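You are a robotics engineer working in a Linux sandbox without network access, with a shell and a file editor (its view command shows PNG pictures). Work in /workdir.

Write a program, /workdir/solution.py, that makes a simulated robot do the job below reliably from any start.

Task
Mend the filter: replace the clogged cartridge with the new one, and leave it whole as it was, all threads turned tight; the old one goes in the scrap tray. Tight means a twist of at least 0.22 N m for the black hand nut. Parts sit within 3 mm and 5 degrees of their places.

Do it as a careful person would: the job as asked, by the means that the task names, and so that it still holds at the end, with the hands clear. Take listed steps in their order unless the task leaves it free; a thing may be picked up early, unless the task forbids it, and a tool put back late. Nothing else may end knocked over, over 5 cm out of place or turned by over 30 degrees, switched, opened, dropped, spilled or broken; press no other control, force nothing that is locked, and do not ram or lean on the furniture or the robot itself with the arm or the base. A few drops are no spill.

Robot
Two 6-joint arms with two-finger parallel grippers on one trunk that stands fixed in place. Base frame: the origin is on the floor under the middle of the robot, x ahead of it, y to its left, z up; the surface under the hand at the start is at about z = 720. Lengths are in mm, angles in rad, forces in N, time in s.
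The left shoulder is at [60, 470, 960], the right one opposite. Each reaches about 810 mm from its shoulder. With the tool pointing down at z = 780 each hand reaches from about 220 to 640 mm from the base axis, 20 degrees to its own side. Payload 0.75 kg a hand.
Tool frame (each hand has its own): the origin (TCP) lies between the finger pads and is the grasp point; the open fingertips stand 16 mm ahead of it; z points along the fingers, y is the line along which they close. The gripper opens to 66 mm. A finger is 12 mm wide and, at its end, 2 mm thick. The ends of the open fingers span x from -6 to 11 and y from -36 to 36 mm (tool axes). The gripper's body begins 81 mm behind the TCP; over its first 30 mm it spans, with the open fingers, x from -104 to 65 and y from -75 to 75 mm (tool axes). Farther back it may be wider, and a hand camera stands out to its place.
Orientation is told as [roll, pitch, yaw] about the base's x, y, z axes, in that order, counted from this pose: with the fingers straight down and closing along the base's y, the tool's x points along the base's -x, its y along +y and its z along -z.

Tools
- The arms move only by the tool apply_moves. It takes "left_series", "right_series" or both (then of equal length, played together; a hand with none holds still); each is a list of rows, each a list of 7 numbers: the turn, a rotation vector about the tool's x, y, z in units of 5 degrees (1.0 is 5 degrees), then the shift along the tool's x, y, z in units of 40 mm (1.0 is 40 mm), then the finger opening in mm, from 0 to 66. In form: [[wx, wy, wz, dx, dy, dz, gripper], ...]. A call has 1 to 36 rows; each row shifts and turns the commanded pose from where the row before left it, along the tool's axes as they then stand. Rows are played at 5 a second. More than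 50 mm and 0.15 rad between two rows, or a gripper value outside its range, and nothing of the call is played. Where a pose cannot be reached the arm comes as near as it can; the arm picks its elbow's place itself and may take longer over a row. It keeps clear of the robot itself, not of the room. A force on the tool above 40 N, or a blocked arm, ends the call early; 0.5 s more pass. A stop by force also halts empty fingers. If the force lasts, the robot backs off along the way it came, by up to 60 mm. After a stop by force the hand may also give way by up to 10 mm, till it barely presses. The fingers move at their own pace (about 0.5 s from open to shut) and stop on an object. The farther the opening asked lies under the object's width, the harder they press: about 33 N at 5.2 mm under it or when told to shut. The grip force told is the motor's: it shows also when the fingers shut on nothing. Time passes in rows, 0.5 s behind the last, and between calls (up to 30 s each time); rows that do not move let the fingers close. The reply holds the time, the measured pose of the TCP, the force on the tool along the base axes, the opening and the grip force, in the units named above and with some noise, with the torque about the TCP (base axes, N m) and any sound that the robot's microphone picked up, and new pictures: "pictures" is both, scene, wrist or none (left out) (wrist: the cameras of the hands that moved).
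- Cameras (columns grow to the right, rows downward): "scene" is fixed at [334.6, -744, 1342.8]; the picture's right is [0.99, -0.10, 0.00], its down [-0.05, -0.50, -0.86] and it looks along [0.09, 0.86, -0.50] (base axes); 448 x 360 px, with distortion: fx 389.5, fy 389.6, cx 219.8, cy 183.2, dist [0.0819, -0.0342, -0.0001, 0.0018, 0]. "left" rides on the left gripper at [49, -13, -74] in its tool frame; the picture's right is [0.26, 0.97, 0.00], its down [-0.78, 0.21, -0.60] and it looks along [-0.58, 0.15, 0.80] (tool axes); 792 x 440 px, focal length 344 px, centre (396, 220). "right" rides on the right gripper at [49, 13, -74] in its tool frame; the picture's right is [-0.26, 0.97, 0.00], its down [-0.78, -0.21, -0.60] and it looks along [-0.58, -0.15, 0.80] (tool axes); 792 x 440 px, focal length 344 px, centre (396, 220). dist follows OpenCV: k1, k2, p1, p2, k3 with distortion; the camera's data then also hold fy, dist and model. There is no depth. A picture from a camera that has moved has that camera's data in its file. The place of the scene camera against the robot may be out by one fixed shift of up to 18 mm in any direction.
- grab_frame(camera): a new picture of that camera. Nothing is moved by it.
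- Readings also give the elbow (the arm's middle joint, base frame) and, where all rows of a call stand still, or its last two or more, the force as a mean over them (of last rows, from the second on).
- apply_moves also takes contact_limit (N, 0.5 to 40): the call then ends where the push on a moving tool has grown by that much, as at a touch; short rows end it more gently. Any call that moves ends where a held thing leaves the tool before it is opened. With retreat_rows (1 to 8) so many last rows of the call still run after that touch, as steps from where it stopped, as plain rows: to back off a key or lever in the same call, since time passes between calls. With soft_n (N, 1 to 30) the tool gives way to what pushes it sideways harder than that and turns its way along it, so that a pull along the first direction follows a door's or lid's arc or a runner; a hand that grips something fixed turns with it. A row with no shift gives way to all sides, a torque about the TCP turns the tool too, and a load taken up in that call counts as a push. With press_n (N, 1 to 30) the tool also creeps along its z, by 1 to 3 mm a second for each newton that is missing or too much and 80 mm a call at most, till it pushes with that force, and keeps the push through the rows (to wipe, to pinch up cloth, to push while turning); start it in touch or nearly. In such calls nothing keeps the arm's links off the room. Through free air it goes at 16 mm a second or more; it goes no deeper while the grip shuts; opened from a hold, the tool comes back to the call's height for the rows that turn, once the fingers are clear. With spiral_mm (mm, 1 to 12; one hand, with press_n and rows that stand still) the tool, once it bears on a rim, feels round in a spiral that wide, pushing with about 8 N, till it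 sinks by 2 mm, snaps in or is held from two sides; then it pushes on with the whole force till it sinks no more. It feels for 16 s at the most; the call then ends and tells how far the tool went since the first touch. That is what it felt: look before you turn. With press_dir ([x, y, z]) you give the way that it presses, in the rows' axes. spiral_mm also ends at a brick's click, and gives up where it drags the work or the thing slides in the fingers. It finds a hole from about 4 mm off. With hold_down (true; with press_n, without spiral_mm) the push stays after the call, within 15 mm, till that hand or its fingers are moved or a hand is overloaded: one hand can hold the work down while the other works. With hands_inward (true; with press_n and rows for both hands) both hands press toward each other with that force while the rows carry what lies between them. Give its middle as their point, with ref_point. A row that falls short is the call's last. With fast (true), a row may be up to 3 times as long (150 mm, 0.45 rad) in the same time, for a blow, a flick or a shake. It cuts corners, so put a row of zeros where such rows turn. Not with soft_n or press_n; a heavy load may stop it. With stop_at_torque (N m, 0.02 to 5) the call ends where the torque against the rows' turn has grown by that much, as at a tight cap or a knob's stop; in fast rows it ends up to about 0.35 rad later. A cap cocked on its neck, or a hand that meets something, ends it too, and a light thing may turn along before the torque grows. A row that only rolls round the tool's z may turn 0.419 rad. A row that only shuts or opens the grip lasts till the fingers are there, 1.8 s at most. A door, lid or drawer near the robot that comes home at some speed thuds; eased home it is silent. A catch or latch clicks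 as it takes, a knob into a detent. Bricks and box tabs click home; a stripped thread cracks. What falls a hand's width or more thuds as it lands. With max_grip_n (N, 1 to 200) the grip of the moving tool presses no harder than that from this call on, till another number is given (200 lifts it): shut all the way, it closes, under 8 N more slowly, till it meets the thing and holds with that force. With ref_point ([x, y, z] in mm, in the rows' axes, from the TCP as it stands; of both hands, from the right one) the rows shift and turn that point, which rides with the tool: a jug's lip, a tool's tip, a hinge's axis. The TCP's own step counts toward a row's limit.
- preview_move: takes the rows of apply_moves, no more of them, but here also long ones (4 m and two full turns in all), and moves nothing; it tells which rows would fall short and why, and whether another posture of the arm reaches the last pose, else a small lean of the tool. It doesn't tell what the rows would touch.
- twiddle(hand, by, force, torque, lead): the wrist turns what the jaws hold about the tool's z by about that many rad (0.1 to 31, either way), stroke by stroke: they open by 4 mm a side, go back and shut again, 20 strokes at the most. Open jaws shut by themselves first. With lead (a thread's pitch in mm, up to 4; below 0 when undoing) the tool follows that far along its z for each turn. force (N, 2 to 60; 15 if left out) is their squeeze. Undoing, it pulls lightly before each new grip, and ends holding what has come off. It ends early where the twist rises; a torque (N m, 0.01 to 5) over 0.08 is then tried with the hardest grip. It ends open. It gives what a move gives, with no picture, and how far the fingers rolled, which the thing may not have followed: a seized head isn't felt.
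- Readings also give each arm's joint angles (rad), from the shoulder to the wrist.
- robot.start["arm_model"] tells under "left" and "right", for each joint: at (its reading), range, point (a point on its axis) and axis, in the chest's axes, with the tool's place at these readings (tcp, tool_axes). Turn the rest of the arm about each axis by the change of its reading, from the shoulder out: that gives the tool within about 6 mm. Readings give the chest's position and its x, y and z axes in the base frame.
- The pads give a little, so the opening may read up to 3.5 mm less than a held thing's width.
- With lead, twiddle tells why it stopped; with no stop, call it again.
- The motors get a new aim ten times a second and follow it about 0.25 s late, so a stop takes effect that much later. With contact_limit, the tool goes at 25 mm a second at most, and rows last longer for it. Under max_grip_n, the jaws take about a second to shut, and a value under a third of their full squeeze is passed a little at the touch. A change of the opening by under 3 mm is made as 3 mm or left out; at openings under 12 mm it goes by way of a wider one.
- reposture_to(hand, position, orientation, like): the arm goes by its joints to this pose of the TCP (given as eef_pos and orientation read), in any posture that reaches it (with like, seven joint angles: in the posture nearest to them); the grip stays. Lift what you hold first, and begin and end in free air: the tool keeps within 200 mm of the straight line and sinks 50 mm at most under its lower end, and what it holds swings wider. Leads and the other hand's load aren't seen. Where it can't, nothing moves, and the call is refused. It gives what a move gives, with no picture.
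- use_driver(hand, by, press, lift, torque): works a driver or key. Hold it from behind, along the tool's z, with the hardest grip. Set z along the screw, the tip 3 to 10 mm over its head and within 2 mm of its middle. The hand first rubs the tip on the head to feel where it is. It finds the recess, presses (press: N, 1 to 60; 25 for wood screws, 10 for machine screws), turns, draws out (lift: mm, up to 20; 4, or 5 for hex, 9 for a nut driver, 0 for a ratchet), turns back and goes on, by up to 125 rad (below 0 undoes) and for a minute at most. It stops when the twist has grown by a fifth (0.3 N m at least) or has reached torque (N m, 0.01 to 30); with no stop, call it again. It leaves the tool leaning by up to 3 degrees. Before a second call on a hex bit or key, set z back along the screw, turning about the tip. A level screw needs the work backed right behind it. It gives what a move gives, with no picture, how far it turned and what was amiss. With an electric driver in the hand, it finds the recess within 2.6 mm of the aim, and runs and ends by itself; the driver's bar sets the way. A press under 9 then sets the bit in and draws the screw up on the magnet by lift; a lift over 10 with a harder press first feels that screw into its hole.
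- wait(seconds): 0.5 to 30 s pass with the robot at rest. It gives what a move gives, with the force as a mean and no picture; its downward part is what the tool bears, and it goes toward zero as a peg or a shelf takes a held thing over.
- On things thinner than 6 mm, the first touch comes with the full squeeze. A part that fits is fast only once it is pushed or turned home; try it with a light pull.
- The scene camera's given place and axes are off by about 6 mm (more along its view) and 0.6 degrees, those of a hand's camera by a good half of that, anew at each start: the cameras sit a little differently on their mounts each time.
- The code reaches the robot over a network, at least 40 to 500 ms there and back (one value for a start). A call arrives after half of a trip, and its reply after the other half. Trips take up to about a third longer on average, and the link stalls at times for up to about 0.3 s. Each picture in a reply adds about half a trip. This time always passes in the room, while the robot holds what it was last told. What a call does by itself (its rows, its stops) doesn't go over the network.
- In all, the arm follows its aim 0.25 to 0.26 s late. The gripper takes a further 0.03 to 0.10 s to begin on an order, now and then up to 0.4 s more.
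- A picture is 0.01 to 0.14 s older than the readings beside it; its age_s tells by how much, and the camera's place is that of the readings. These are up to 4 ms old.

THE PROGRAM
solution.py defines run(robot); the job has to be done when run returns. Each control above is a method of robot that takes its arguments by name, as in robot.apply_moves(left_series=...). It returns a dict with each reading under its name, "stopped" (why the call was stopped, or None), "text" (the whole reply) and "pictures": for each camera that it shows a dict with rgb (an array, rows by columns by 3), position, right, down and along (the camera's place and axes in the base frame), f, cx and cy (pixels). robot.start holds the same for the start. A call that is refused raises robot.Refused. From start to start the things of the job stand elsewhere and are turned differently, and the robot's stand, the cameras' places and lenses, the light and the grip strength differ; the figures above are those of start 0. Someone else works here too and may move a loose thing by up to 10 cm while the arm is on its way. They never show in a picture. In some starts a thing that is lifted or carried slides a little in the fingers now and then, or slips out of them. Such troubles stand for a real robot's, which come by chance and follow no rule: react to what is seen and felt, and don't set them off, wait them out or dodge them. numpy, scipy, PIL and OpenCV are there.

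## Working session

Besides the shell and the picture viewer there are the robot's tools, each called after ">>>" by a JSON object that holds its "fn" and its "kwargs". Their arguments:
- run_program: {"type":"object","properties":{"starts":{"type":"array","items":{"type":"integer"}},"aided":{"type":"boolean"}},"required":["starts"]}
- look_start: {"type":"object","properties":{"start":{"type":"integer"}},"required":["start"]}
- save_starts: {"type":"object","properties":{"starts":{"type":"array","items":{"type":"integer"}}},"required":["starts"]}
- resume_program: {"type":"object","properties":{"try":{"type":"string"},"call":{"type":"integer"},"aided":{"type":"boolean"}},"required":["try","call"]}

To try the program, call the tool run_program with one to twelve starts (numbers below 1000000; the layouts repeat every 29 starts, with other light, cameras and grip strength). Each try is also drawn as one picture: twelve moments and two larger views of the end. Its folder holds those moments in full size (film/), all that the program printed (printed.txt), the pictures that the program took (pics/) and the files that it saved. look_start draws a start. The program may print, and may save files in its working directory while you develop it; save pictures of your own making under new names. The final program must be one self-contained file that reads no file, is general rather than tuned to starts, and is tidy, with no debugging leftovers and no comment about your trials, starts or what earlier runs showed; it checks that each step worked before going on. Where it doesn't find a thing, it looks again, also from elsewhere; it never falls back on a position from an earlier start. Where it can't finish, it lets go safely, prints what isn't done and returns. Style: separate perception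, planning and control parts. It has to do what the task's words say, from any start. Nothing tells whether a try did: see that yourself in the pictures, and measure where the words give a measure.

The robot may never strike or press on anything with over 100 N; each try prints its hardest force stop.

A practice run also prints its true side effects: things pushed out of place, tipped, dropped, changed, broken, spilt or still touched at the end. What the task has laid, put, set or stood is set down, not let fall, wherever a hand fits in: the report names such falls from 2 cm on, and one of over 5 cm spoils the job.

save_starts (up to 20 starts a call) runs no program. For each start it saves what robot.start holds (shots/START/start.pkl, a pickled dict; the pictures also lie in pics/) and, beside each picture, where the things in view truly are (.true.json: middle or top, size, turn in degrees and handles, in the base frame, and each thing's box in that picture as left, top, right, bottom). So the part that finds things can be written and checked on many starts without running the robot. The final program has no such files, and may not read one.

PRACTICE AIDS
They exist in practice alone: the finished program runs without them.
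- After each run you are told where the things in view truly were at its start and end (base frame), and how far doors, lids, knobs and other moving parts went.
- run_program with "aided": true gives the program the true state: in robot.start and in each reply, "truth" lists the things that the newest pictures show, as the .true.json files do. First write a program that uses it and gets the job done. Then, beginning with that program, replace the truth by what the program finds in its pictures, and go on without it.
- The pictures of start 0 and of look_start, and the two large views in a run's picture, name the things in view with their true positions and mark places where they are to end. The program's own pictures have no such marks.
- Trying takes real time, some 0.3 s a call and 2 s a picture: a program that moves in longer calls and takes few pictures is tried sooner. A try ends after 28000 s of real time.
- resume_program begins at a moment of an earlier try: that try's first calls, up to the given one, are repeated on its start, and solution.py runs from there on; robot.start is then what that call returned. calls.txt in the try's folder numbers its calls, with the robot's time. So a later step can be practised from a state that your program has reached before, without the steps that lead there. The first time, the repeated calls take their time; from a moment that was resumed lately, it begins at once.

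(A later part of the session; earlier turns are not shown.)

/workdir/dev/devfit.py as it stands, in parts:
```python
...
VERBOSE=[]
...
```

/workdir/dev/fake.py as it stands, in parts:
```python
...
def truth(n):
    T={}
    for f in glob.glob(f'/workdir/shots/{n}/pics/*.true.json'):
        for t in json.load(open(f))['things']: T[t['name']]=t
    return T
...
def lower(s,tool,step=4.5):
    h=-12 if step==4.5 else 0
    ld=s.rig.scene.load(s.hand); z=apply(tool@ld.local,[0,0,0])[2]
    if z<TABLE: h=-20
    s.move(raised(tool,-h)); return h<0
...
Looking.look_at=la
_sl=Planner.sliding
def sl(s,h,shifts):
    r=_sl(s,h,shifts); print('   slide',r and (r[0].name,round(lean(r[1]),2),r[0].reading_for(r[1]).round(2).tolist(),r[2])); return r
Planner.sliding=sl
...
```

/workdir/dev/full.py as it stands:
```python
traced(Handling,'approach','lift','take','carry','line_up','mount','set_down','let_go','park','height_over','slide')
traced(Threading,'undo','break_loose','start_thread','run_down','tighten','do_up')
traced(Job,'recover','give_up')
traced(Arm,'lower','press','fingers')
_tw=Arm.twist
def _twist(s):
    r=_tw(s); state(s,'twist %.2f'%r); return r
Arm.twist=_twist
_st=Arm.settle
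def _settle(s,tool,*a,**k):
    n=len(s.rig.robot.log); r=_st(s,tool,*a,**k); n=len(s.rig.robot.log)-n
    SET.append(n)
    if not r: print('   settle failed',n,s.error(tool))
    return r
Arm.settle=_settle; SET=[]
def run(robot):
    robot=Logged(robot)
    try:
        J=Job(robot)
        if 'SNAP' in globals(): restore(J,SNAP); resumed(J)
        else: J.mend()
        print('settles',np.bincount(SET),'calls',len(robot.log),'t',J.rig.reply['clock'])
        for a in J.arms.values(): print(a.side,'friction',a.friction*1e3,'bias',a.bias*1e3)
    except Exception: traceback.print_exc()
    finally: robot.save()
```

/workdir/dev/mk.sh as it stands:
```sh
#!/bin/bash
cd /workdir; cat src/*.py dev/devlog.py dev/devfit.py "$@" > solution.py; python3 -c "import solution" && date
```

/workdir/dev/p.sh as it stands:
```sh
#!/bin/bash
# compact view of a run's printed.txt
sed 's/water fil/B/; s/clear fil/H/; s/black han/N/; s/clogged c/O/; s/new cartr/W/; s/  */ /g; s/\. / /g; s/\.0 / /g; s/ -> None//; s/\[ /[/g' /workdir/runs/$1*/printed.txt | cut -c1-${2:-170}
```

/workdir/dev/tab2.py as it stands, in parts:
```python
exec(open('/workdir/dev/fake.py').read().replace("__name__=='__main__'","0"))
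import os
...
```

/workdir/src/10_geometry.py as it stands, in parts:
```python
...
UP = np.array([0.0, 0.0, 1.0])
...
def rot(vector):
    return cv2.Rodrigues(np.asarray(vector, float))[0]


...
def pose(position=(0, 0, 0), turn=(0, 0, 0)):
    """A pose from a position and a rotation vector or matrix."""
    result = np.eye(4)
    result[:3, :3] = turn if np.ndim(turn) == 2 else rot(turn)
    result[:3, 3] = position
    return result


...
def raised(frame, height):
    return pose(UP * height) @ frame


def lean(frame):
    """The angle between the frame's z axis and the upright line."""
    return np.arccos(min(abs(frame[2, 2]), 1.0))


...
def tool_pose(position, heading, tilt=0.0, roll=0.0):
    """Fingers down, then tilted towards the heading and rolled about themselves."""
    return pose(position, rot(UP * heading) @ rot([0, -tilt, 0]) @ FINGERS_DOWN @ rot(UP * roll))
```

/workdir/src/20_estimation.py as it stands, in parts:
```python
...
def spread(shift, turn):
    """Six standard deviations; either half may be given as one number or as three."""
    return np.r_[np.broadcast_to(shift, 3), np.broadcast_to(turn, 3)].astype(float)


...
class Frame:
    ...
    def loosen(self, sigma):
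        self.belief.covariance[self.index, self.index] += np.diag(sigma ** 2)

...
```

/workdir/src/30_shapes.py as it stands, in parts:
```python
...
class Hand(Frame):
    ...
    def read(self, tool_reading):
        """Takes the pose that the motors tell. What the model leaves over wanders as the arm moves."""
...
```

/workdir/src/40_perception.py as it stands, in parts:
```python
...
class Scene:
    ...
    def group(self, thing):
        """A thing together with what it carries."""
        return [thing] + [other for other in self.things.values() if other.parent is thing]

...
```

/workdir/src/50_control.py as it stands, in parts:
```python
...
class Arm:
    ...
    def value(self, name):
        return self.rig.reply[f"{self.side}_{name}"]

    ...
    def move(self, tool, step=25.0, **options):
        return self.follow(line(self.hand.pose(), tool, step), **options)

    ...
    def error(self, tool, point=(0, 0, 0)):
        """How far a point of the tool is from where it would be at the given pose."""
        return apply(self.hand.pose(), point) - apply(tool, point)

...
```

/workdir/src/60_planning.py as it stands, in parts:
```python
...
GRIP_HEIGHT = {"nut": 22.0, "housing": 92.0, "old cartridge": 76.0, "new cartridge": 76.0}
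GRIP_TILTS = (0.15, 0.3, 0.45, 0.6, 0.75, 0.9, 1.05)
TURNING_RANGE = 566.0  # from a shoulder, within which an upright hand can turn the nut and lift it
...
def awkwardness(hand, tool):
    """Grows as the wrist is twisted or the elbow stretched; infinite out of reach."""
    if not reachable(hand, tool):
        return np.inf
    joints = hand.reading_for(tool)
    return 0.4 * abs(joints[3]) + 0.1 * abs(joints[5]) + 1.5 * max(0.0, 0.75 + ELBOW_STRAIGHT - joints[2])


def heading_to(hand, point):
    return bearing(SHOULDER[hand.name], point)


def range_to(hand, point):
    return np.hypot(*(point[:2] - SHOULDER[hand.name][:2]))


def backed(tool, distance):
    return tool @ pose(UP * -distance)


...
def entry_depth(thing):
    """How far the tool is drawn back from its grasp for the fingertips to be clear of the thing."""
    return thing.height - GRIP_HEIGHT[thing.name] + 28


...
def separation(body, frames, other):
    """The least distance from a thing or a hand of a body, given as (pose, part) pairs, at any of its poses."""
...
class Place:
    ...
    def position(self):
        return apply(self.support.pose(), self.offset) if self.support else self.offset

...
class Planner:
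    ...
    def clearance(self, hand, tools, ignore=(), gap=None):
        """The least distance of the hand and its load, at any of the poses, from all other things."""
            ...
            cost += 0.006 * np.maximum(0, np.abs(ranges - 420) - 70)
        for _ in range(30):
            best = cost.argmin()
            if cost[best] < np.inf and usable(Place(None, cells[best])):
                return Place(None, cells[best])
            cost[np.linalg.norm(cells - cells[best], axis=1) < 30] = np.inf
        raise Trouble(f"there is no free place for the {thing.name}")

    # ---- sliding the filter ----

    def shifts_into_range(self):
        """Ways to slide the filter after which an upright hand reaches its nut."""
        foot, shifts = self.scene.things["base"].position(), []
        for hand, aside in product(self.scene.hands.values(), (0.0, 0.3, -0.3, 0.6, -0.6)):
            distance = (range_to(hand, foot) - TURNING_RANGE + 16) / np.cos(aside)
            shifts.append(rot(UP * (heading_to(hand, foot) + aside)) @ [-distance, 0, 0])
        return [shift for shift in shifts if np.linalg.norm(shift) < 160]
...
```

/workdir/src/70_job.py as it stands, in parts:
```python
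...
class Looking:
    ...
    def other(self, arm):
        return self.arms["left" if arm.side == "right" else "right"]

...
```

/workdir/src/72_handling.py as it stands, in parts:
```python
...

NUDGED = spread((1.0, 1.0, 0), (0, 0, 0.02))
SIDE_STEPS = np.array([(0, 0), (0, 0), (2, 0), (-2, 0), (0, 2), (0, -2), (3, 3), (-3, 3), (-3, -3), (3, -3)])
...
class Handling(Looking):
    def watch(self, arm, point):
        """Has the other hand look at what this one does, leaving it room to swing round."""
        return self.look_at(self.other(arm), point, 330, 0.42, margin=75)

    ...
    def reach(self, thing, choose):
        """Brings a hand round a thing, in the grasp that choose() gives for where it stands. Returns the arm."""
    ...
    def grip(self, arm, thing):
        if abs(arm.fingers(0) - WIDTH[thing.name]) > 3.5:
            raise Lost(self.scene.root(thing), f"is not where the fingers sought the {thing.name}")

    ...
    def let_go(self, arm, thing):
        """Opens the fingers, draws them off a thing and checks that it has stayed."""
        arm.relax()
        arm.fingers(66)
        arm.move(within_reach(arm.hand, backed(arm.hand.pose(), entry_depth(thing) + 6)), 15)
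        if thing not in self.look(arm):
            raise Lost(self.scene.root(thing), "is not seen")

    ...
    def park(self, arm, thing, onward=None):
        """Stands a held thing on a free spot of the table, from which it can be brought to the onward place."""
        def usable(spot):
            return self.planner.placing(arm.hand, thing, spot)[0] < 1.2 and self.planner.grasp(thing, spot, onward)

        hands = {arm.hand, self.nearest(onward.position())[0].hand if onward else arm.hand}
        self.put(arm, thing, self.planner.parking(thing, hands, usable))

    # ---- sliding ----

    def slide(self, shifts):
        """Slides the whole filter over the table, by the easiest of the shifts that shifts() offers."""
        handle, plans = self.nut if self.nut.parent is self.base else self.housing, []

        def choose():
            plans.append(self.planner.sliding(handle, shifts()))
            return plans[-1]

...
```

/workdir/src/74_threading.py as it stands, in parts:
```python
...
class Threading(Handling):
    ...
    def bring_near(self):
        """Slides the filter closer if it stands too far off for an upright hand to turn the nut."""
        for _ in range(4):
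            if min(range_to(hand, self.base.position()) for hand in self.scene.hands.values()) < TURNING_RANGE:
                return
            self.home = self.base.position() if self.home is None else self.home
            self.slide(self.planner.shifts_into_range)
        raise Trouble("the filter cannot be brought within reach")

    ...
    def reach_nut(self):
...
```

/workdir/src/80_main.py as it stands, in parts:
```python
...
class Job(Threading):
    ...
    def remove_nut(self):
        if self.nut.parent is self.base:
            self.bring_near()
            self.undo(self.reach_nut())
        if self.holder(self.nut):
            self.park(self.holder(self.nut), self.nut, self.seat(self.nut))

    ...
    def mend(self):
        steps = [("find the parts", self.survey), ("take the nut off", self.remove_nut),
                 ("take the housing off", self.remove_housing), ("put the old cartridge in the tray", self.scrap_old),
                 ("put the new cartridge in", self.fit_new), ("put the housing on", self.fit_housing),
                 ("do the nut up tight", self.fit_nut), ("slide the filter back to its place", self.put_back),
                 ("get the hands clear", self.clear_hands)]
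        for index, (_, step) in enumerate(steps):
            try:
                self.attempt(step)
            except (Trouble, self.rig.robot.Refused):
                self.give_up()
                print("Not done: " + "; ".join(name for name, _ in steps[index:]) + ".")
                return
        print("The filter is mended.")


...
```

>>> {"fn": "run_program", "kwargs": {"starts": [44,51], "aided": true}}

```text
start 44: the program ran to its end; ended at 267 s after 135 calls; force stops 0; side effects: none; picture: runs/021_start44/film.png
truly, at the start (base frame, mm): water filter base middle [507.0, 69.0, 797.0], turned -136.0 degrees; new cartridge middle [562.0, -261.0, 770.0], turned 149.0 degrees; clear filter housing middle [531.0, 105.0, 805.0], turned -136.0 degrees; black hand nut middle [531.0, 105.0, 877.0], turned -136.0 degrees; clogged cartridge middle [531.0, 105.0, 804.0], turned -136.0 degrees; filter scrap top [610.0, 290.0, 724.0], turned -87.0 degrees; scrap tray middle [610.0, 290.0, 737.0], turned -87.0 degrees
truly, at the end (base frame, mm): water filter base middle [475.0, 93.0, 797.0], turned -137.0 degrees; new cartridge middle [562.0, -261.0, 770.0], turned 149.0 degrees; clear filter housing middle [500.0, 129.0, 805.0], turned -137.0 degrees; black hand nut middle [500.0, 129.0, 877.0], turned -137.0 degrees; clogged cartridge middle [500.0, 129.0, 804.0], turned -137.0 degrees; filter scrap top [610.0, 290.0, 724.0], turned -87.0 degrees; scrap tray middle [610.0, 290.0, 737.0], turned -87.0 degrees
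.2 887.4] Fz -0.2 Tz 0.15 gap 35.6 q5 1.314 
#111 r base 178 0.53 0.7 | base NO 175 0.55 0.3 | tray 46 0.76 0.1
      T water fil [474.  93. 797.] y-136.0 t0 | black han [  0.1  -0.6 157. ] y-136.0 t0 |
   slide err [-4.4 -0.9  2. ] F [-17.0, 9.9, 1.0]
      T water fil [480.  87. 800.] y-137.0 t6 | black han [  5.5  -7.1 157. ] y-137.0 t6 |
   slide err [-6.1 -4.1  1.7] F [-15.1, 9.5, 0.6]
      T water fil [487.  80. 802.] y-137.0 t13 | black han [ 12.5 -14.1 157. ] y-137.0 t13 |
#115 t232 > let_go left nut
#117 fingers 66.00 -> 66.1 [527.3 101.5 889.3] Fz -1.1 Tz 0.03 gap 66.1 q5 1.227 
#119 l base NO 265 0.08 3.8 | base NO 264 0.06 1.5 | new 83 0.78 0.2
      T water fil [475.  93. 797.] y-137.0 t0 | black han [ -0.5  -0.1 157. ] y-137.0 t0 |
Trouble: the base is not seen
#119 t238 > recover 
#121 fingers 66.00 -> 65.8 [532.1 111.2 921.4] Fz 3.3 Tz -0.05 gap 65.8 q5 1.212 
#124 fingers 66.00 -> 66.1 [339.6 -34.6 953.8] Fz 0.5 Tz -0.05 gap 66.1 q5 0.133 
#127 l tray 94 0.73 0.4 | base NO 237 0.59 1.0 | base 232 0.64 0.5
      T water fil [475.  93. 797.] y-137.0 t0 | black han [ -0.5  -0.1 157. ] y-137.0 t0 |
#127 t255 > slide 
Trouble: the nut cannot be reached
#127 t255 > recover 
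#129 fingers 66.00 -> 65.8 [ 364.1  175.6 1079.3] Fz 0.9 Tz 0.0 gap 65.8 q5 -0.109 
#131 fingers 66.00 -> 66.1 [ 271.2 -320.4 1061.9] Fz -1.1 Tz -0.02 gap 66.1 q5 0.008 
#131 t262 > slide 
Trouble: the nut cannot be reached
#131 t262 > recover 
#133 fingers 66.00 -> 65.8 [ 364.1  175.6 1079.4] Fz 1.8 Tz -0.01 gap 65.8 q5 -0.109 
#135 fingers 66.00 -> 66.1 [ 271.3 -320.6 1061.9] Fz -0.4 Tz -0.05 gap 66.1 q5 0.005 
#135 t267 > slide 
Trouble: the nut cannot be reached
Traceback (most recent call last):
  File "solution.py", line 1841, in run
    else: J.mend()
          ~~~~~~^^
  File "solution.py", line 1857, in _mend
    J.attempt(J.bring_near); J.attempt(J.put_back)
                             ~~~~~~~~~^^^^^^^^^^^^
  File "solution.py", line 1723, in attempt
    raise trouble
  File "solution.py", line 1719, in attempt
    return step()
  File "solution.py", line 1530, in put_back
    self.slide(lambda: [self.home - self.base.position()])
    ~~~~~~~~~~^^^^^^^^^^^^^^^^^^^^^^^^^^^^^^^^^^^^^^^^^^^^
  File "solution.py", line 1806, in g
    r=f(s,*a,**k)
  File "solution.py", line 1490, in slide
    arm = self.reach(handle, choose)
  File "solution.py", line 1339, in reach
    raise Trouble(f"the {thing.name} cannot be reached")
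<run_path>.Trouble: the nut cannot be reached

start 51: the program ran to its end; ended at 514 s after 350 calls; force stops 0; side effects: none; picture: runs/021_start51/film.png
truly, at the start (base frame, mm): water filter base middle [483.0, 7.0, 797.0], turned -61.0 degrees; new cartridge middle [289.0, -64.0, 770.0], turned -170.0 degrees; clear filter housing middle [454.0, 40.0, 805.0], turned -61.0 degrees; black hand nut middle [454.0, 40.0, 877.0], turned -61.0 degrees; clogged cartridge middle [454.0, 40.0, 804.0], turned -61.0 degrees; filter scrap top [510.0, 240.0, 724.0], turned -87.0 degrees; scrap tray middle [510.0, 240.0, 737.0], turned -87.0 degrees
truly, at the end (base frame, mm): water filter base middle [446.0, 5.0, 797.0], turned -93.0 degrees; new cartridge middle [289.0, -64.0, 770.0], turned -170.0 degrees; clear filter housing middle [440.0, 48.0, 805.0], turned -93.0 degrees; black hand nut middle [440.0, 48.0, 877.0], turned -93.0 degrees; clogged cartridge middle [439.0, 49.0, 804.0], turned -93.0 degrees; filter scrap top [510.0, 240.0, 724.0], turned -87.0 degrees; scrap tray middle [510.0, 240.0, 737.0], turned -87.0 degrees; leaflet middle [753.0, 161.0, 853.0], turned -79.0 degrees
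. ] y-95.0 t0 |
#311 t458 > slide 
#311 t458 > approach right nut 
#315 r base 215 0.88 0.4 | tray 79 0.73 0.5
      T water fil [445.   6. 797.] y-95.0 t0 | black han [ -0.8  -0.9 157. ] y-95.0 t0 |
#317 r base 324 0.75 0.7 | tray 52 0.73 0.3
      T water fil [445.   6. 797.] y-95.0 t0 | black han [ -0.8  -0.9 157. ] y-95.0 t0 |
    < approach True
#320 fingers 0.00 -> 35.6 [441.9  48.1 886.1] Fz -0.5 Tz -0.11 gap 35.6 q5 -0.166 
#322 l base 183 0.45 0.6 | base NO 178 0.45 0.9 | new 78 0.59 0.7 | new NO 78 0.58 0.1 | tray 173 0.74 0.5
      T water fil [445.   6. 797.] y-95.0 t0 | black han [ -0.8  -0.9 157. ] y-95.0 t0 |
   slide err [-7.8  4.4  0.5] F [-4.0, -2.0, 0.3]
      T water fil [445.   6. 797.] y-95.0 t0 | black han [  0.2  -0.9 157. ] y-94.0 t0 |
   slide err [-13.7   9.3   0.9] F [-1.3, 2.2, 0.0]
      T water fil [447.   6. 798.] y-94.0 t1 | black han [  2.   -0.8 157. ] y-94.0 t1 |
#326 t484 > let_go right nut
#328 fingers 66.00 -> 65.9 [445.5  47.9 886.9] Fz -2.4 Tz -0.07 gap 65.9 q5 -0.206 
#330 r base 305 0.81 1.0 | tray 55 0.80 0.3
      T water fil [446.   6. 797.] y-94.0 t0 | black han [ -1.   -0.8 157. ] y-94.0 t0 |
#330 t488 > slide 
#330 t488 > approach right nut 
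#334 r base 218 0.86 0.6 | tray 80 0.74 0.6
      T water fil [446.   6. 797.] y-94.0 t0 | black han [ -1.   -0.8 157. ] y-94.0 t0 |
#336 r base 320 0.75 0.6 | tray 50 0.74 0.2
      T water fil [446.   6. 797.] y-94.0 t0 | black han [ -1.   -0.8 157. ] y-94.0 t0 |
    < approach True
#340 fingers 0.00 -> 35.4 [442.6  48.3 885.6] Fz 0.9 Tz -0.12 gap 35.4 q5 -0.192 
#342 l base 177 0.42 0.6 | base NO 172 0.42 0.9 | new 82 0.60 0.3 | new NO 82 0.60 0.1 | tray 173 0.75 0.3
      T water fil [446.   6. 797.] y-94.0 t0 | black han [ -0.   -0.8 157. ] y-94.0 t0 |
   slide err [-7.   4.   0.3] F [3.3, 5.5, 1.3]
      T water fil [446.   6. 797.] y-94.0 t1 | black han [  1.   -0.8 157. ] y-93.0 t1 |
   slide err [-13.1   8.5   1. ] F [-9.4, -9.2, -0.3]
      T water fil [448.   5. 798.] y-93.0 t1 | black han [  1.7   0.3 157. ] y-93.0 t1 |
#346 t510 > let_go right nut
#348 fingers 66.00 -> 65.9 [446.1  48.4 886.9] Fz -2.5 Tz -0.02 gap 65.9 q5 -0.224 
#350 r base 300 0.81 1.0 | tray 60 0.82 0.4
      T water fil [446.   5. 797.] y-93.0 t0 | black han [  0.7  -0.7 157. ] y-93.0 t0 |
settles [35  8  1  1] calls 351 t 513.8
left friction [1.8 8.4 8.6 4.1 2.9 4.1] bias [ 1.8 -4.5  1.2 -1.2 -0.4  2.5]
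right friction [ 2.5 15.8  6.3  1.8  6.   3.3] bias [ 0.1  0.6 -0.  -0.7  0.2  0.6]
```

```bash
cd /workdir; for r in 44 51; do dev/p.sh 021_start$r 130 | grep -A1 -E "slide err|> slide|Trouble" | grep -v "^--" | grep -v approach | head -40; done
```

```text
#26 t60 > slide 
 slide err [14.8 12.3 3.8] F [19.5, -8.8, 3.3]
 T B [500 76 802.] y-136 t6 | N [-6.9 6.4 156 ] y-136 t6 |
 slide err [15.8 13.7 4.8] F [2.5, 1.9, 0.2]
 T B [475 77 804.] y-135 t9 | N [-8.3 8 154 ] y-136 t9 |
Trouble: the base is not seen
#44 t93 > recover 
#53 t110 > slide 
 slide err [-2.2 -6.8 0.4] F [15.1, -16.1, 2.3]
 T B [479 76 798.] y-135 t1 | N [-1.3 1 157 ] y-135 t1 |
 slide err [-4.6 -9.1 0.9] F [-2.2, -0.5, -0.4]
 T B [472 94 798.] y-135 t1 | N [-1.3 0 157 ] y-135 t1 |
#71 t143 > slide 
 slide err [-4.3 -1.8 2.1] F [-15.8, 9.7, -0.2]
 T B [479 87 800.] y-135 t7 | N [6.7 -8 158 ] y-136 t7 |
 slide err [-7 -4.5 1.9] F [-8.0, 4.7, 3.2]
 T B [487 80 802.] y-136 t13 | N [12.1 -14.6 157 ] y-136 t13 |
Trouble: the base is not seen
#91 t182 > recover 
#99 t199 > slide 
 slide err [-4.4 -0.9 2 ] F [-17.0, 9.9, 1.0]
 T B [480 87 800.] y-137 t6 | N [5.5 -7.1 157 ] y-137 t6 |
 slide err [-6.1 -4.1 1.7] F [-15.1, 9.5, 0.6]
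 T B [487 80 802.] y-137 t13 | N [12.5 -14.1 157 ] y-137 t13 |
Trouble: the base is not seen
#119 t238 > recover 
#127 t255 > slide 
Trouble: the nut cannot be reached
#127 t255 > recover 
#131 t262 > slide 
Trouble: the nut cannot be reached
#131 t262 > recover 
#135 t267 > slide 
Trouble: the nut cannot be reached
Traceback (most recent call last):
<run_path>.Trouble: the nut cannot be reached
#33 t68 > slide 
 slide err [15.1 -10.2 0.3] F [4.9, 1.0, 1.2]
 T B [481 5 797.] y-62 t0 | N [0.3 -0 157 ] y-62 t0 |
 slide err [29.8 -19.8 0.9] F [5.6, -0.9, 0.7]
 T B [479 5 799.] y-63 t1 | N [-0.3 0.5 156 ] y-63 t1 |
#56 t104 > slide 
 slide err [15.3 -10.4 0.2] F [15.8, 13.4, 3.8]
 T B [478 2 797.] y-65 t0 | N [0.5 -0.4 157 ] y-65 t0 |
 slide err [30 -20.3 0.8] F [9.5, 2.3, -0.3]
 T B [476 1 799.] y-66 t1 | N [-1.2 0.1 156 ] y-66 t1 |
#76 t132 > slide 
 slide err [15.4 -11 0.4] F [3.6, -0.8, 0.3]
 T B [474 -2 797.] y-68 t0 | N [0.6 0.2 157 ] y-69 t0 |
 slide err [29.1 -20.8 1.2] F [8.3, 1.4, 0.1]
 T B [472 -2 799.] y-69 t1 | N [-1.1 -0.2 156 ] y-69 t1 |
#96 t160 > slide 
 slide err [14.8 -10.8 -0 ] F [7.9, 6.5, 0.1]
 T B [470 -5 797.] y-71 t0 | N [0.6 -0 157 ] y-72 t0 |
 slide err [28.5 -19.4 1 ] F [5.9, -2.8, -0.2]
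 T B [468 -4 799.] y-72 t1 | N [-1.1 -0.4 156 ] y-73 t1 |
Trouble: the filter cannot be brought within reach
#115 t187 > recover 
#120 t193 > slide 
 slide err [14.8 -9.9 0.1] F [9.4, 6.1, 1.7]
 T B [466 -6 797.] y-74 t0 | N [0.6 -0.1 157 ] y-75 t0 |
 slide err [27.8 -20.1 0.6] F [-1.1, -10.7, 0.3]
 T B [463 -7 798.] y-75 t1 | N [-0.1 0.5 157 ] y-76 t1 |
#141 t222 > slide 
 slide err [14.6 -9.6 0.4] F [14.7, 12.0, 3.3]
 T B [463 -8 797.] y-77 t0 | N [-0.5 -0.2 157 ] y-78 t0 |
 slide err [27.5 -19 0.9] F [-0.3, -11.3, -0.6]
 T B [461 -9 798.] y-78 t1 | N [-1.2 0.5 157 ] y-78 t1 |
#162 t252 > slide 
 slide err [11.2 -9.8 0.9] F [4.1, 1.4, 2.9]
 T B [459 -8 799.] y-80 t1 | N [0.4 0.9 156 ] y-81 t1 |
 slide err [20 -13 1.3] F [12.6, 11.8, 4.3]
 T B [456 2 799.] y-81 t1 | N [-0.3 0.6 156 ] y-81 t1 |
#182 t280 > slide 
 slide err [11 -6.8 0.1] F [9.5, 8.8, 0.3]
 T B [455 -1 797.] y-81 t0 | N [0.7 0.6 157 ] y-82 t0 |
```

```bash
cd /workdir; python3 - <<'E'
p='/workdir/src/60_planning.py'; s=open(p).read()
a=s.index('    # ---- sliding the filter')
s=s[:a]+'''    # ---- shifting the whole filter ----

    def shifts_into_range(self):
        """Ways to shift the filter after which an upright hand reaches its nut, the shortest first."""
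        foot, shifts = self.scene.things["base"].position(), []
        for hand, aside in product(self.scene.hands.values(), (0.0, 0.3, -0.3, 0.6, -0.6)):
            distance = (range_to(hand, foot) - TURNING_RANGE + 18) / np.cos(aside)
            shifts.append(rot(UP * (heading_to(hand, foot) + aside)) @ [-distance, 0, 0])
        return sorted(shifts, key=np.linalg.norm)

    def shifting(self, handle, shifts):
        """The (hand, tool, shift) to move the filter by one of its parts, by the first shift that has room; or None."""
        base, centre = handle.parent, handle.position() + UP * GRIP_HEIGHT[handle.name]
        whole, body = self.scene.group(base), [(pose(), part) for part in base.parts]
        others = [thing for thing in self.scene.things.values() if thing.known and thing not in whole]
        for shift in shifts:
            frames = [pose(shift * share) @ base.pose() for share in (0.5, 1.0)]
            if min(separation(body, frames, other) for other in others) < 10:
                continue
            hand = min(self.scene.hands.values(), key=lambda one: range_to(one, centre + shift / 2))
            for tilt in GRIP_TILTS:
                tool = tool_pose(centre, heading_to(hand, centre), tilt)
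                tools = [tool, backed(tool, entry_depth(handle)), raised(tool, 25), raised(pose(shift) @ tool, 25)]
                if (max(awkwardness(hand, one) for one in tools) < 0.4
                        and self.clearance(hand, tools[:2], [*whole[1:], *self.scene.hands.values()], 66.0) > 10):
                    return hand, tool, shift
        return None
'''
open(p,'w').write(s)
p='/workdir/dev/fake.py'; s=open(p).read()
s=s.replace('Planner.sliding','Planner.shifting')
open(p,'w').write(s)
E
sed -i 's/self.planner.sliding(/self.planner.shifting(/' src/72_handling.py
cat > dev/exp.py <<'E'
VERBOSE[:]=['base','nut']
def resumed(J):
    def tr(tag,arm,goal):
        print('  ',tag,'err',arm.error(goal),'F',arm.value('ft_force')); J.rig.robot.grab_frame(camera=J.other(arm).side); truth(J.rig,VERBOSE)
    home=J.base.position()
    for shifts in (J.planner.shifts_into_range, lambda:[home-J.base.position()]):
        plan=J.planner.shifting(J.nut,shifts()); print(plan[0].name,lean(plan[1]),plan[2])
        arm=J.reach(J.nut,lambda:plan); J.watch(arm,J.base.position()+UP*80); J.grip(arm,J.nut)
        st=arm.hand.pose()
        for h in (6,12,18):
            arm.move(raised(st,h),4,free=False); tr('up %d'%h,arm,st)
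        for sh in (.5,1):
            g=pose(plan[2]*sh)@st; arm.move(raised(g,18),5,free=False); tr('over',arm,g)
        print(arm.lower(raised(g,-15))); tr('down',arm,g)
        J.base.local=pose(arm.error(st)*[1,1,0])@J.base.local; J.base.loosen(spread((5,5,0),(0,0,.05)))
        J.let_go(arm,J.nut)
E
python3 dev/snap.py 021_start44 26; sed -n 26,28p runs/021_start44/calls.txt; dev/mk.sh dev/snapdata.py dev/full.py dev/exp.py
```

```text
26 60.5 s grab_frame
27 62.2 s reposture_to
28 65.1 s apply_moves
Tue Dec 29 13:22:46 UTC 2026
```

>>> {"fn": "resume_program", "kwargs": {"try": "021_start44", "call": 25, "aided": true}}

```text
start 44: the program ran to its end; ended at 160 s after 61 calls; force stops 0; side effects: none; picture: runs/022_start44/film.png
truly, at the start (base frame, mm): water filter base middle [507.0, 69.0, 797.0], turned -136.0 degrees; new cartridge middle [562.0, -261.0, 770.0], turned 149.0 degrees; clear filter housing middle [531.0, 105.0, 805.0], turned -136.0 degrees; black hand nut middle [531.0, 105.0, 877.0], turned -136.0 degrees; clogged cartridge middle [531.0, 105.0, 804.0], turned -136.0 degrees; filter scrap top [610.0, 290.0, 724.0], turned -87.0 degrees; scrap tray middle [610.0, 290.0, 737.0], turned -87.0 degrees
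truly, at the end (base frame, mm): water filter base middle [504.0, 72.0, 797.0], turned -137.0 degrees; new cartridge middle [562.0, -261.0, 770.0], turned 149.0 degrees; clear filter housing middle [529.0, 107.0, 805.0], turned -137.0 degrees; black hand nut middle [529.0, 107.0, 877.0], turned -137.0 degrees; clogged cartridge middle [529.0, 107.0, 804.0], turned -137.0 degrees; filter scrap top [610.0, 290.0, 724.0], turned -87.0 degrees; scrap tray middle [610.0, 290.0, 737.0], turned -87.0 degrees; leaflet middle [852.0, 33.0, 853.0], turned -98.0 degrees
 
#25 lower  -> True [498.2 135.3 891.2] Fz 0.4 Tz -0.07 gap 35.0 q5 -0.026 
True
   down err [3.5 0.2 3.8] F [5.6, -5.3, 0.4]
      T water fil [479.  91. 803.] y-137.0 t8 | black han [ -8.5   7.9 155. ] y-137.0 t8 |
#26 t102 > let_go left nut
#28 fingers 66.00 -> 66.1 [498.3 135.3 891.2] Fz -1.1 Tz 0.03 gap 66.1 q5 -0.032 
#30 l base 391 0.87 4.4 | tray 143 0.82 0.9
      T water fil [486.  84. 797.] y-136.0 t0 | black han [  0.1  -0.6 157. ] y-137.0 t0 |
left 0.1500000000000003 [ 20.1 -14.6   0. ]
#30 t107 > approach left nut 
#35 l base 305 0.92 0.6 | tray 127 0.94 0.7
      T water fil [486.  84. 797.] y-136.0 t0 | black han [  0.1  -0.6 157. ] y-137.0 t0 |
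#37 l base 375 0.87 1.0 | tray 111 0.84 1.0
      T water fil [486.  84. 797.] y-136.0 t0 | black han [  0.1  -0.6 157. ] y-137.0 t0 |
    < approach True
#42 r base 204 0.97 0.8 | tray 41 0.76 0.4
      T water fil [486.  84. 797.] y-136.0 t0 | black han [  0.1  -0.6 157. ] y-137.0 t0 |
#43 fingers 0.00 -> 35.3 [513.9 119.9 887.5] Fz 0.7 Tz -0.04 gap 35.3 q5 -0.013 
   up 6 err [-1.9  1.8  0.1] F [5.9, -3.8, -2.9]
      T water fil [484.  86. 797.] y-137.0 t0 | black han [ -0.5  -0.1 157. ] y-137.0 t0 |
   up 12 err [-2.1  1.5  3.9] F [-1.4, 0.9, -7.7]
      T water fil [484.  85. 801.] y-137.0 t0 | black han [ -0.5  -0.1 157. ] y-137.0 t0 |
   up 18 err [-1.3  1.3  8.9] F [-0.3, 0.2, -7.3]
      T water fil [484.  86. 806.] y-137.0 t0 | black han [  0.5  -1.1 157. ] y-137.0 t0 |
   over err [-3.7  2.1  7.2] F [-4.1, 2.8, -8.8]
      T water fil [492.  79. 804.] y-137.0 t1 | black han [ -0.5  -0.1 157. ] y-137.0 t1 |
   over err [-3.9  2.9  6.2] F [-17.5, 13.8, -12.3]
      T water fil [502.  73. 804.] y-137.0 t1 | black han [ -0.5  -1.1 157. ] y-137.0 t1 |
#56 press 8.00 -> 0.2049357672926817 [532.5 106.6 887.8] Fz -6.7 Tz -0.01 gap 35.0 q5 -0.015 
#56 lower  -> True [532.5 106.6 887.8] Fz -6.7 Tz -0.01 gap 35.0 q5 -0.015 
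True
   down err [-1.5  1.3  0.3] F [-17.9, 15.5, -6.7]
      T water fil [504.  71. 797.] y-137.0 t0 | black han [  0.5  -1.1 157. ] y-137.0 t0 |
#57 t154 > let_go left nut
#59 fingers 66.00 -> 66.1 [532.4 107.  887.5] Fz 0.4 Tz 0.0 gap 66.1 q5 -0.014 
#61 l base 376 0.88 0.4 | tray 90 0.96 1.1
      T water fil [504.  72. 797.] y-137.0 t0 | black han [ -0.5  -1.1 157. ] y-137.0 t0 |
settles [4 1 0 1] calls 62 t 159.7
left friction [ 2.6 12.7  7.8  2.4  3.   1.9] bias [-0.3 -0.9 -0.6  1.4 -0.3 -0.8]
right friction [2.3 9.5 4.3 3.5 3.6 4.3] bias [-0.  -3.  -0.4 -0.8  0.7 -1.4]
```

```bash
cd /workdir; dev/p.sh 022_start44 130 | head -28
```

```text
left 0.1500000000000003 [-38.6 29.8 0 ]
#0 t60 > approach left nut 
#3 l base 300 0.94 0.7 | tray 104 0.90 0.9
 T B [507 69 797.] y-136 t0 | N [-0.9 -0.6 157 ] y-136 t0 |
#5 l base 373 0.89 0.9 | tray 83 0.80 1.3
 T B [507 69 797.] y-136 t0 | N [-0.9 -0.6 157 ] y-136 t0 |
 < approach True
#12 r base 205 0.95 0.5 | tray 57 0.81 0.5
 T B [507 69 797.] y-136 t0 | N [-0.9 -0.6 157 ] y-136 t0 |
#13 fingers 0.00 -> 35.3 [533.3 105.3 887.4] Fz -0.5 Tz 0.04 gap 35.3 q5 -0.017 
 up 6 err [-1.7 1.6 0.4] F [-5.4, 4.5, -1.9]
 T B [505 71 797.] y-136 t0 | N [0.1 -0.6 157 ] y-136 t0 |
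 up 12 err [-1 1.7 4.2] F [9.0, -7.0, -5.0]
 T B [505 71 801.] y-136 t0 | N [0.1 -0.6 157 ] y-136 t0 |
 up 18 err [-2 1.7 8.5] F [4.9, -3.7, -5.5]
 T B [504 71 806.] y-136 t0 | N [0.1 -0.6 157 ] y-136 t0 |
 over err [-1.1 3.1 2.1] F [9.0, -7.3, -11.0]
 T B [488 84 800.] y-136 t3 | N [-3.9 3.4 156 ] y-136 t3 |
 over err [0.6 3 4.8] F [16.1, -10.9, -6.5]
 T B [477 93 804.] y-137 t10 | N [-9.5 8.9 155 ] y-137 t10 |
#25 press 8.00 -> 0.19175776808060618 [498.2 135.3 891.2] Fz 0.4 Tz -0.07 gap 35 q5 -0.026 
#25 lower -> True [498.2 135.3 891.2] Fz 0.4 Tz -0.07 gap 35 q5 -0.026 
True
 down err [3.5 0.2 3.8] F [5.6, -5.3, 0.4]
 T B [479 91 803.] y-137 t8 | N [-8.5 7.9 155 ] y-137 t8 |
#26 t102 > let_go left nut
#28 fingers 66.00 -> 66.1 [498.3 135.3 891.2] Fz -1.1 Tz 0.03 gap 66.1 q5 -0.032 
#30 l base 391 0.87 4.4 | tray 143 0.82 0.9
```

```bash
cd /workdir; python3 - <<'E'
p='/workdir/src/72_handling.py'; s=open(p).read()
a=s.index('    # ---- sliding ----')
s=s[:a]+'''    def shift_filter(self, shifts):
        """Lifts the whole filter just off the table and moves it by one of the shifts that shifts() offers."""
        plans = []

        def choose():
            plans.append(self.planner.shifting(shifts()))
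            return plans[-1]

        arm = self.reach(self.nut, choose)
        self.grip(arm, self.nut)
        start = arm.hand.pose()
        goal = pose(plans[-1][2]) @ start
        for tool in (raised(start, 18), raised(goal, 18), raised(goal, 3)):
            arm.move(tool, 5, free=False, push=-FILTER_WEIGHT, strained=True)
        arm.lower(raised(goal, -15))
        self.base.local = pose(arm.error(start) * [1, 1, 0]) @ self.base.local
        self.base.loosen(spread((5, 5, 0), (0, 0, 0.05)))
        self.let_go(arm, self.nut)
'''
s=s.replace('''NUDGED = ''','''FILTER_WEIGHT = 6.0
NUDGED = ''',1)
open(p,'w').write(s)
p='/workdir/src/60_planning.py'; s=open(p).read()
s=s.replace('''    def shifting(self, handle, shifts):
        """The (hand, tool, shift) to move the filter by one of its parts, by the first shift that has room; or None."""
        base, centre = handle.parent, handle.position() + UP * GRIP_HEIGHT[handle.name]
''','''    def shifting(self, shifts):
        """The (hand, tool, shift) to move the filter by its nut, by the first shift that has room; or None."""
        base, nut = self.scene.things["base"], self.scene.things["nut"]
        centre = nut.position() + UP * GRIP_HEIGHT["nut"]
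''').replace('entry_depth(handle)','entry_depth(nut)')
open(p,'w').write(s)
p='/workdir/src/74_threading.py'; s=open(p).read()
s=s.replace('self.slide(','self.shift_filter(').replace('Slides the filter','Moves the filter')
open(p,'w').write(s)
p='/workdir/src/80_main.py'; s=open(p).read()
s=s.replace('''        self.bring_near()
        if self.nut.parent is self.base:
            arm = self.reach_nut()''','''        if self.nut.parent is self.base:
            self.bring_near()
            arm = self.reach_nut()''').replace('slide the filter back to its place','put the filter back in its place')
open(p,'w').write(s)
p='/workdir/dev/fake.py'; s=open(p).read()
s=s.replace('def sl(s,h,shifts):','def sl(s,shifts):').replace('_sl(s,h,shifts)','_sl(s,shifts)')
open(p,'w').write(s)
E
sed -i "s/'height_over','slide')/'height_over','shift_filter')/" dev/full.py; cat dev/full.py | head -3;  export OMP_NUM_THREADS=1 OPENBLAS_NUM_THREADS=1; python3 dev/fake.py 5 15 22 11 18 | cut -c1-150
```

```text
traced(Handling,'approach','lift','take','carry','line_up','mount','set_down','let_go','park','height_over','shift_filter')
traced(Threading,'undo','break_loose','start_thread','run_down','tighten','do_up')
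traced(Job,'recover','give_up')
   slide ('left', np.float64(0.15), [-0.65, 0.81, 0.89, 0.0, 1.29, 0.0], array([-30.5,  23.3,   0. ]))
5 ['nut l0.15']
   slide ('left', np.float64(0.15), [-0.66, 0.87, 0.79, -0.0, 1.34, -0.0], array([-38.2,  29.5,   0. ]))
15 ['nut l0.15']
   slide ('left', np.float64(0.15), [-0.83, 0.8, 0.92, 0.0, 1.28, -0.0], array([-23.6,  25.7,   0. ]))
22 ['nut l0.15']
   slide ('left', np.float64(0.15), [-0.89, 0.75, 1.02, -0.0, 1.23, -0.0], array([-14.9,  18.3,   0. ]))
11 ['nut l0.15']
   slide ('left', np.float64(0.15), [-0.83, 0.75, 1.01, 0.0, 1.23, 0.0], array([-16.4,  17.9,   0. ]))
18 ['nut l0.15']Traceback (most recent call last):
  File "/workdir/dev/fake.py", line 67, in <module>
    R,J=setup(n); t0=time.time(); J.mend(); print(n,' '.join(J.log),'| calls',R.n,'rows',R.rows,'looks',J.looks,'cpu %.0f'%(time.time()-t0),flush=True)
                                  ~~~~~~^^
  File "/workdir/src/80_main.py", line 103, in mend
    self.attempt(step)
    ~~~~~~~~~~~~^^^^^^
  File "/workdir/src/80_main.py", line 78, in attempt
    return step()
  File "/workdir/src/80_main.py", line 17, in remove_nut
    self.bring_near()
    ~~~~~~~~~~~~~~~^^
  File "/workdir/src/74_threading.py", line 27, in bring_near
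    self.shift_filter(self.planner.shifts_into_range)
    ~~~~~~~~~~~~~~~~~^^^^^^^^^^^^^^^^^^^^^^^^^^^^^^^^
  File "/workdir/src/72_handling.py", line 209, in shift_filter
    arm.lower(raised(goal, -15))
    ~~~~~~~~~^^^^^^^^^^^^^^^^^^^
  File "/workdir/dev/fake.py", line 31, in lower
    ld=s.rig.scene.load(s.hand); z=apply(tool@ld.local,[0,0,0])[2]
                                              ^^^^^^^^
AttributeError: 'NoneType' object has no attribute 'local'
Traceback (most recent call last):
  File "/workdir/dev/fake.py", line 67, in <module>
    R,J=setup(n); t0=time.time(); J.mend(); print(n,' '.join(J.log),'| calls',R.n,'rows',R.rows,'looks',J.looks,'cpu %.0f'%(time.time()-t0),flush=True)
                                  ~~~~~~^^
  File "/workdir/src/80_main.py", line 103, in mend
    self.attempt(step)
    ~~~~~~~~~~~~^^^^^^
  File "/workdir/src/80_main.py", line 78, in attempt
    return step()
  File "/workdir/src/80_main.py", line 17, in remove_nut
    self.bring_near()
    ~~~~~~~~~~~~~~~^^
  File "/workdir/src/74_threading.py", line 27, in bring_near
    self.shift_filter(self.planner.shifts_into_range)
    ~~~~~~~~~~~~~~~~~^^^^^^^^^^^^^^^^^^^^^^^^^^^^^^^^
  File "/workdir/src/72_handling.py", line 209, in shift_filter
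    arm.lower(raised(goal, -15))
    ~~~~~~~~~^^^^^^^^^^^^^^^^^^^
  File "/workdir/dev/fake.py", line 31, in lower
    ld=s.rig.scene.load(s.hand); z=apply(tool@ld.local,[0,0,0])[2]
                                              ^^^^^^^^
AttributeError: 'NoneType' object has no attribute 'local'
Traceback (most recent call last):
  File "/workdir/dev/fake.py", line 67, in <module>
    R,J=setup(n); t0=time.time(); J.mend(); print(n,' '.join(J.log),'| calls',R.n,'rows',R.rows,'looks',J.looks,'cpu %.0f'%(time.time()-t0),flush=True)
                                  ~~~~~~^^
  File "/workdir/src/80_main.py", line 103, in mend
    self.attempt(step)
    ~~~~~~~~~~~~^^^^^^
  File "/workdir/src/80_main.py", line 78, in attempt
    return step()
  File "/workdir/src/80_main.py", line 17, in remove_nut
    self.bring_near()
    ~~~~~~~~~~~~~~~^^
  File "/workdir/src/74_threading.py", line 27, in bring_near
    self.shift_filter(self.planner.shifts_into_range)
    ~~~~~~~~~~~~~~~~~^^^^^^^^^^^^^^^^^^^^^^^^^^^^^^^^
  File "/workdir/src/72_handling.py", line 209, in shift_filter
    arm.lower(raised(goal, -15))
    ~~~~~~~~~^^^^^^^^^^^^^^^^^^^
  File "/workdir/dev/fake.py", line 31, in lower
    ld=s.rig.scene.load(s.hand); z=apply(tool@ld.local,[0,0,0])[2]
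                                              ^^^^^^^^
AttributeError: 'NoneType' object has no attribute 'local'
Traceback (most recent call last):
  File "/workdir/dev/fake.py", line 67, in <module>
    R,J=setup(n); t0=time.time(); J.mend(); print(n,' '.join(J.log),'| calls',R.n,'rows',R.rows,'looks',J.looks,'cpu %.0f'%(time.time()-t0),flush=True)
                                  ~~~~~~^^
  File "/workdir/src/80_main.py", line 103, in mend
    self.attempt(step)
    ~~~~~~~~~~~~^^^^^^
  File "/workdir/src/80_main.py", line 78, in attempt
    return step()
  File "/workdir/src/80_main.py", line 17, in remove_nut
    self.bring_near()
    ~~~~~~~~~~~~~~~^^
  File "/workdir/src/74_threading.py", line 27, in bring_near
    self.shift_filter(self.planner.shifts_into_range)
    ~~~~~~~~~~~~~~~~~^^^^^^^^^^^^^^^^^^^^^^^^^^^^^^^^
  File "/workdir/src/72_handling.py", line 209, in shift_filter
    arm.lower(raised(goal, -15))
    ~~~~~~~~~^^^^^^^^^^^^^^^^^^^
  File "/workdir/dev/fake.py", line 31, in lower
    ld=s.rig.scene.load(s.hand); z=apply(tool@ld.local,[0,0,0])[2]
                                              ^^^^^^^^
AttributeError: 'NoneType' object has no attribute 'local'
Traceback (most recent call last):
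  File "/workdir/dev/fake.py", line 67, in <module>
    R,J=setup(n); t0=time.time(); J.mend(); print(n,' '.join(J.log),'| calls',R.n,'rows',R.rows,'looks',J.looks,'cpu %.0f'%(time.time()-t0),flush=True)
                                  ~~~~~~^^
  File "/workdir/src/80_main.py", line 103, in mend
    self.attempt(step)
    ~~~~~~~~~~~~^^^^^^
  File "/workdir/src/80_main.py", line 78, in attempt
    return step()
  File "/workdir/src/80_main.py", line 17, in remove_nut
    self.bring_near()
    ~~~~~~~~~~~~~~~^^
  File "/workdir/src/74_threading.py", line 27, in bring_near
    self.shift_filter(self.planner.shifts_into_range)
    ~~~~~~~~~~~~~~~~~^^^^^^^^^^^^^^^^^^^^^^^^^^^^^^^^
  File "/workdir/src/72_handling.py", line 209, in shift_filter
    arm.lower(raised(goal, -15))
    ~~~~~~~~~^^^^^^^^^^^^^^^^^^^
  File "/workdir/dev/fake.py", line 31, in lower
    ld=s.rig.scene.load(s.hand); z=apply(tool@ld.local,[0,0,0])[2]
                                              ^^^^^^^^
AttributeError: 'NoneType' object has no attribute 'local'
```

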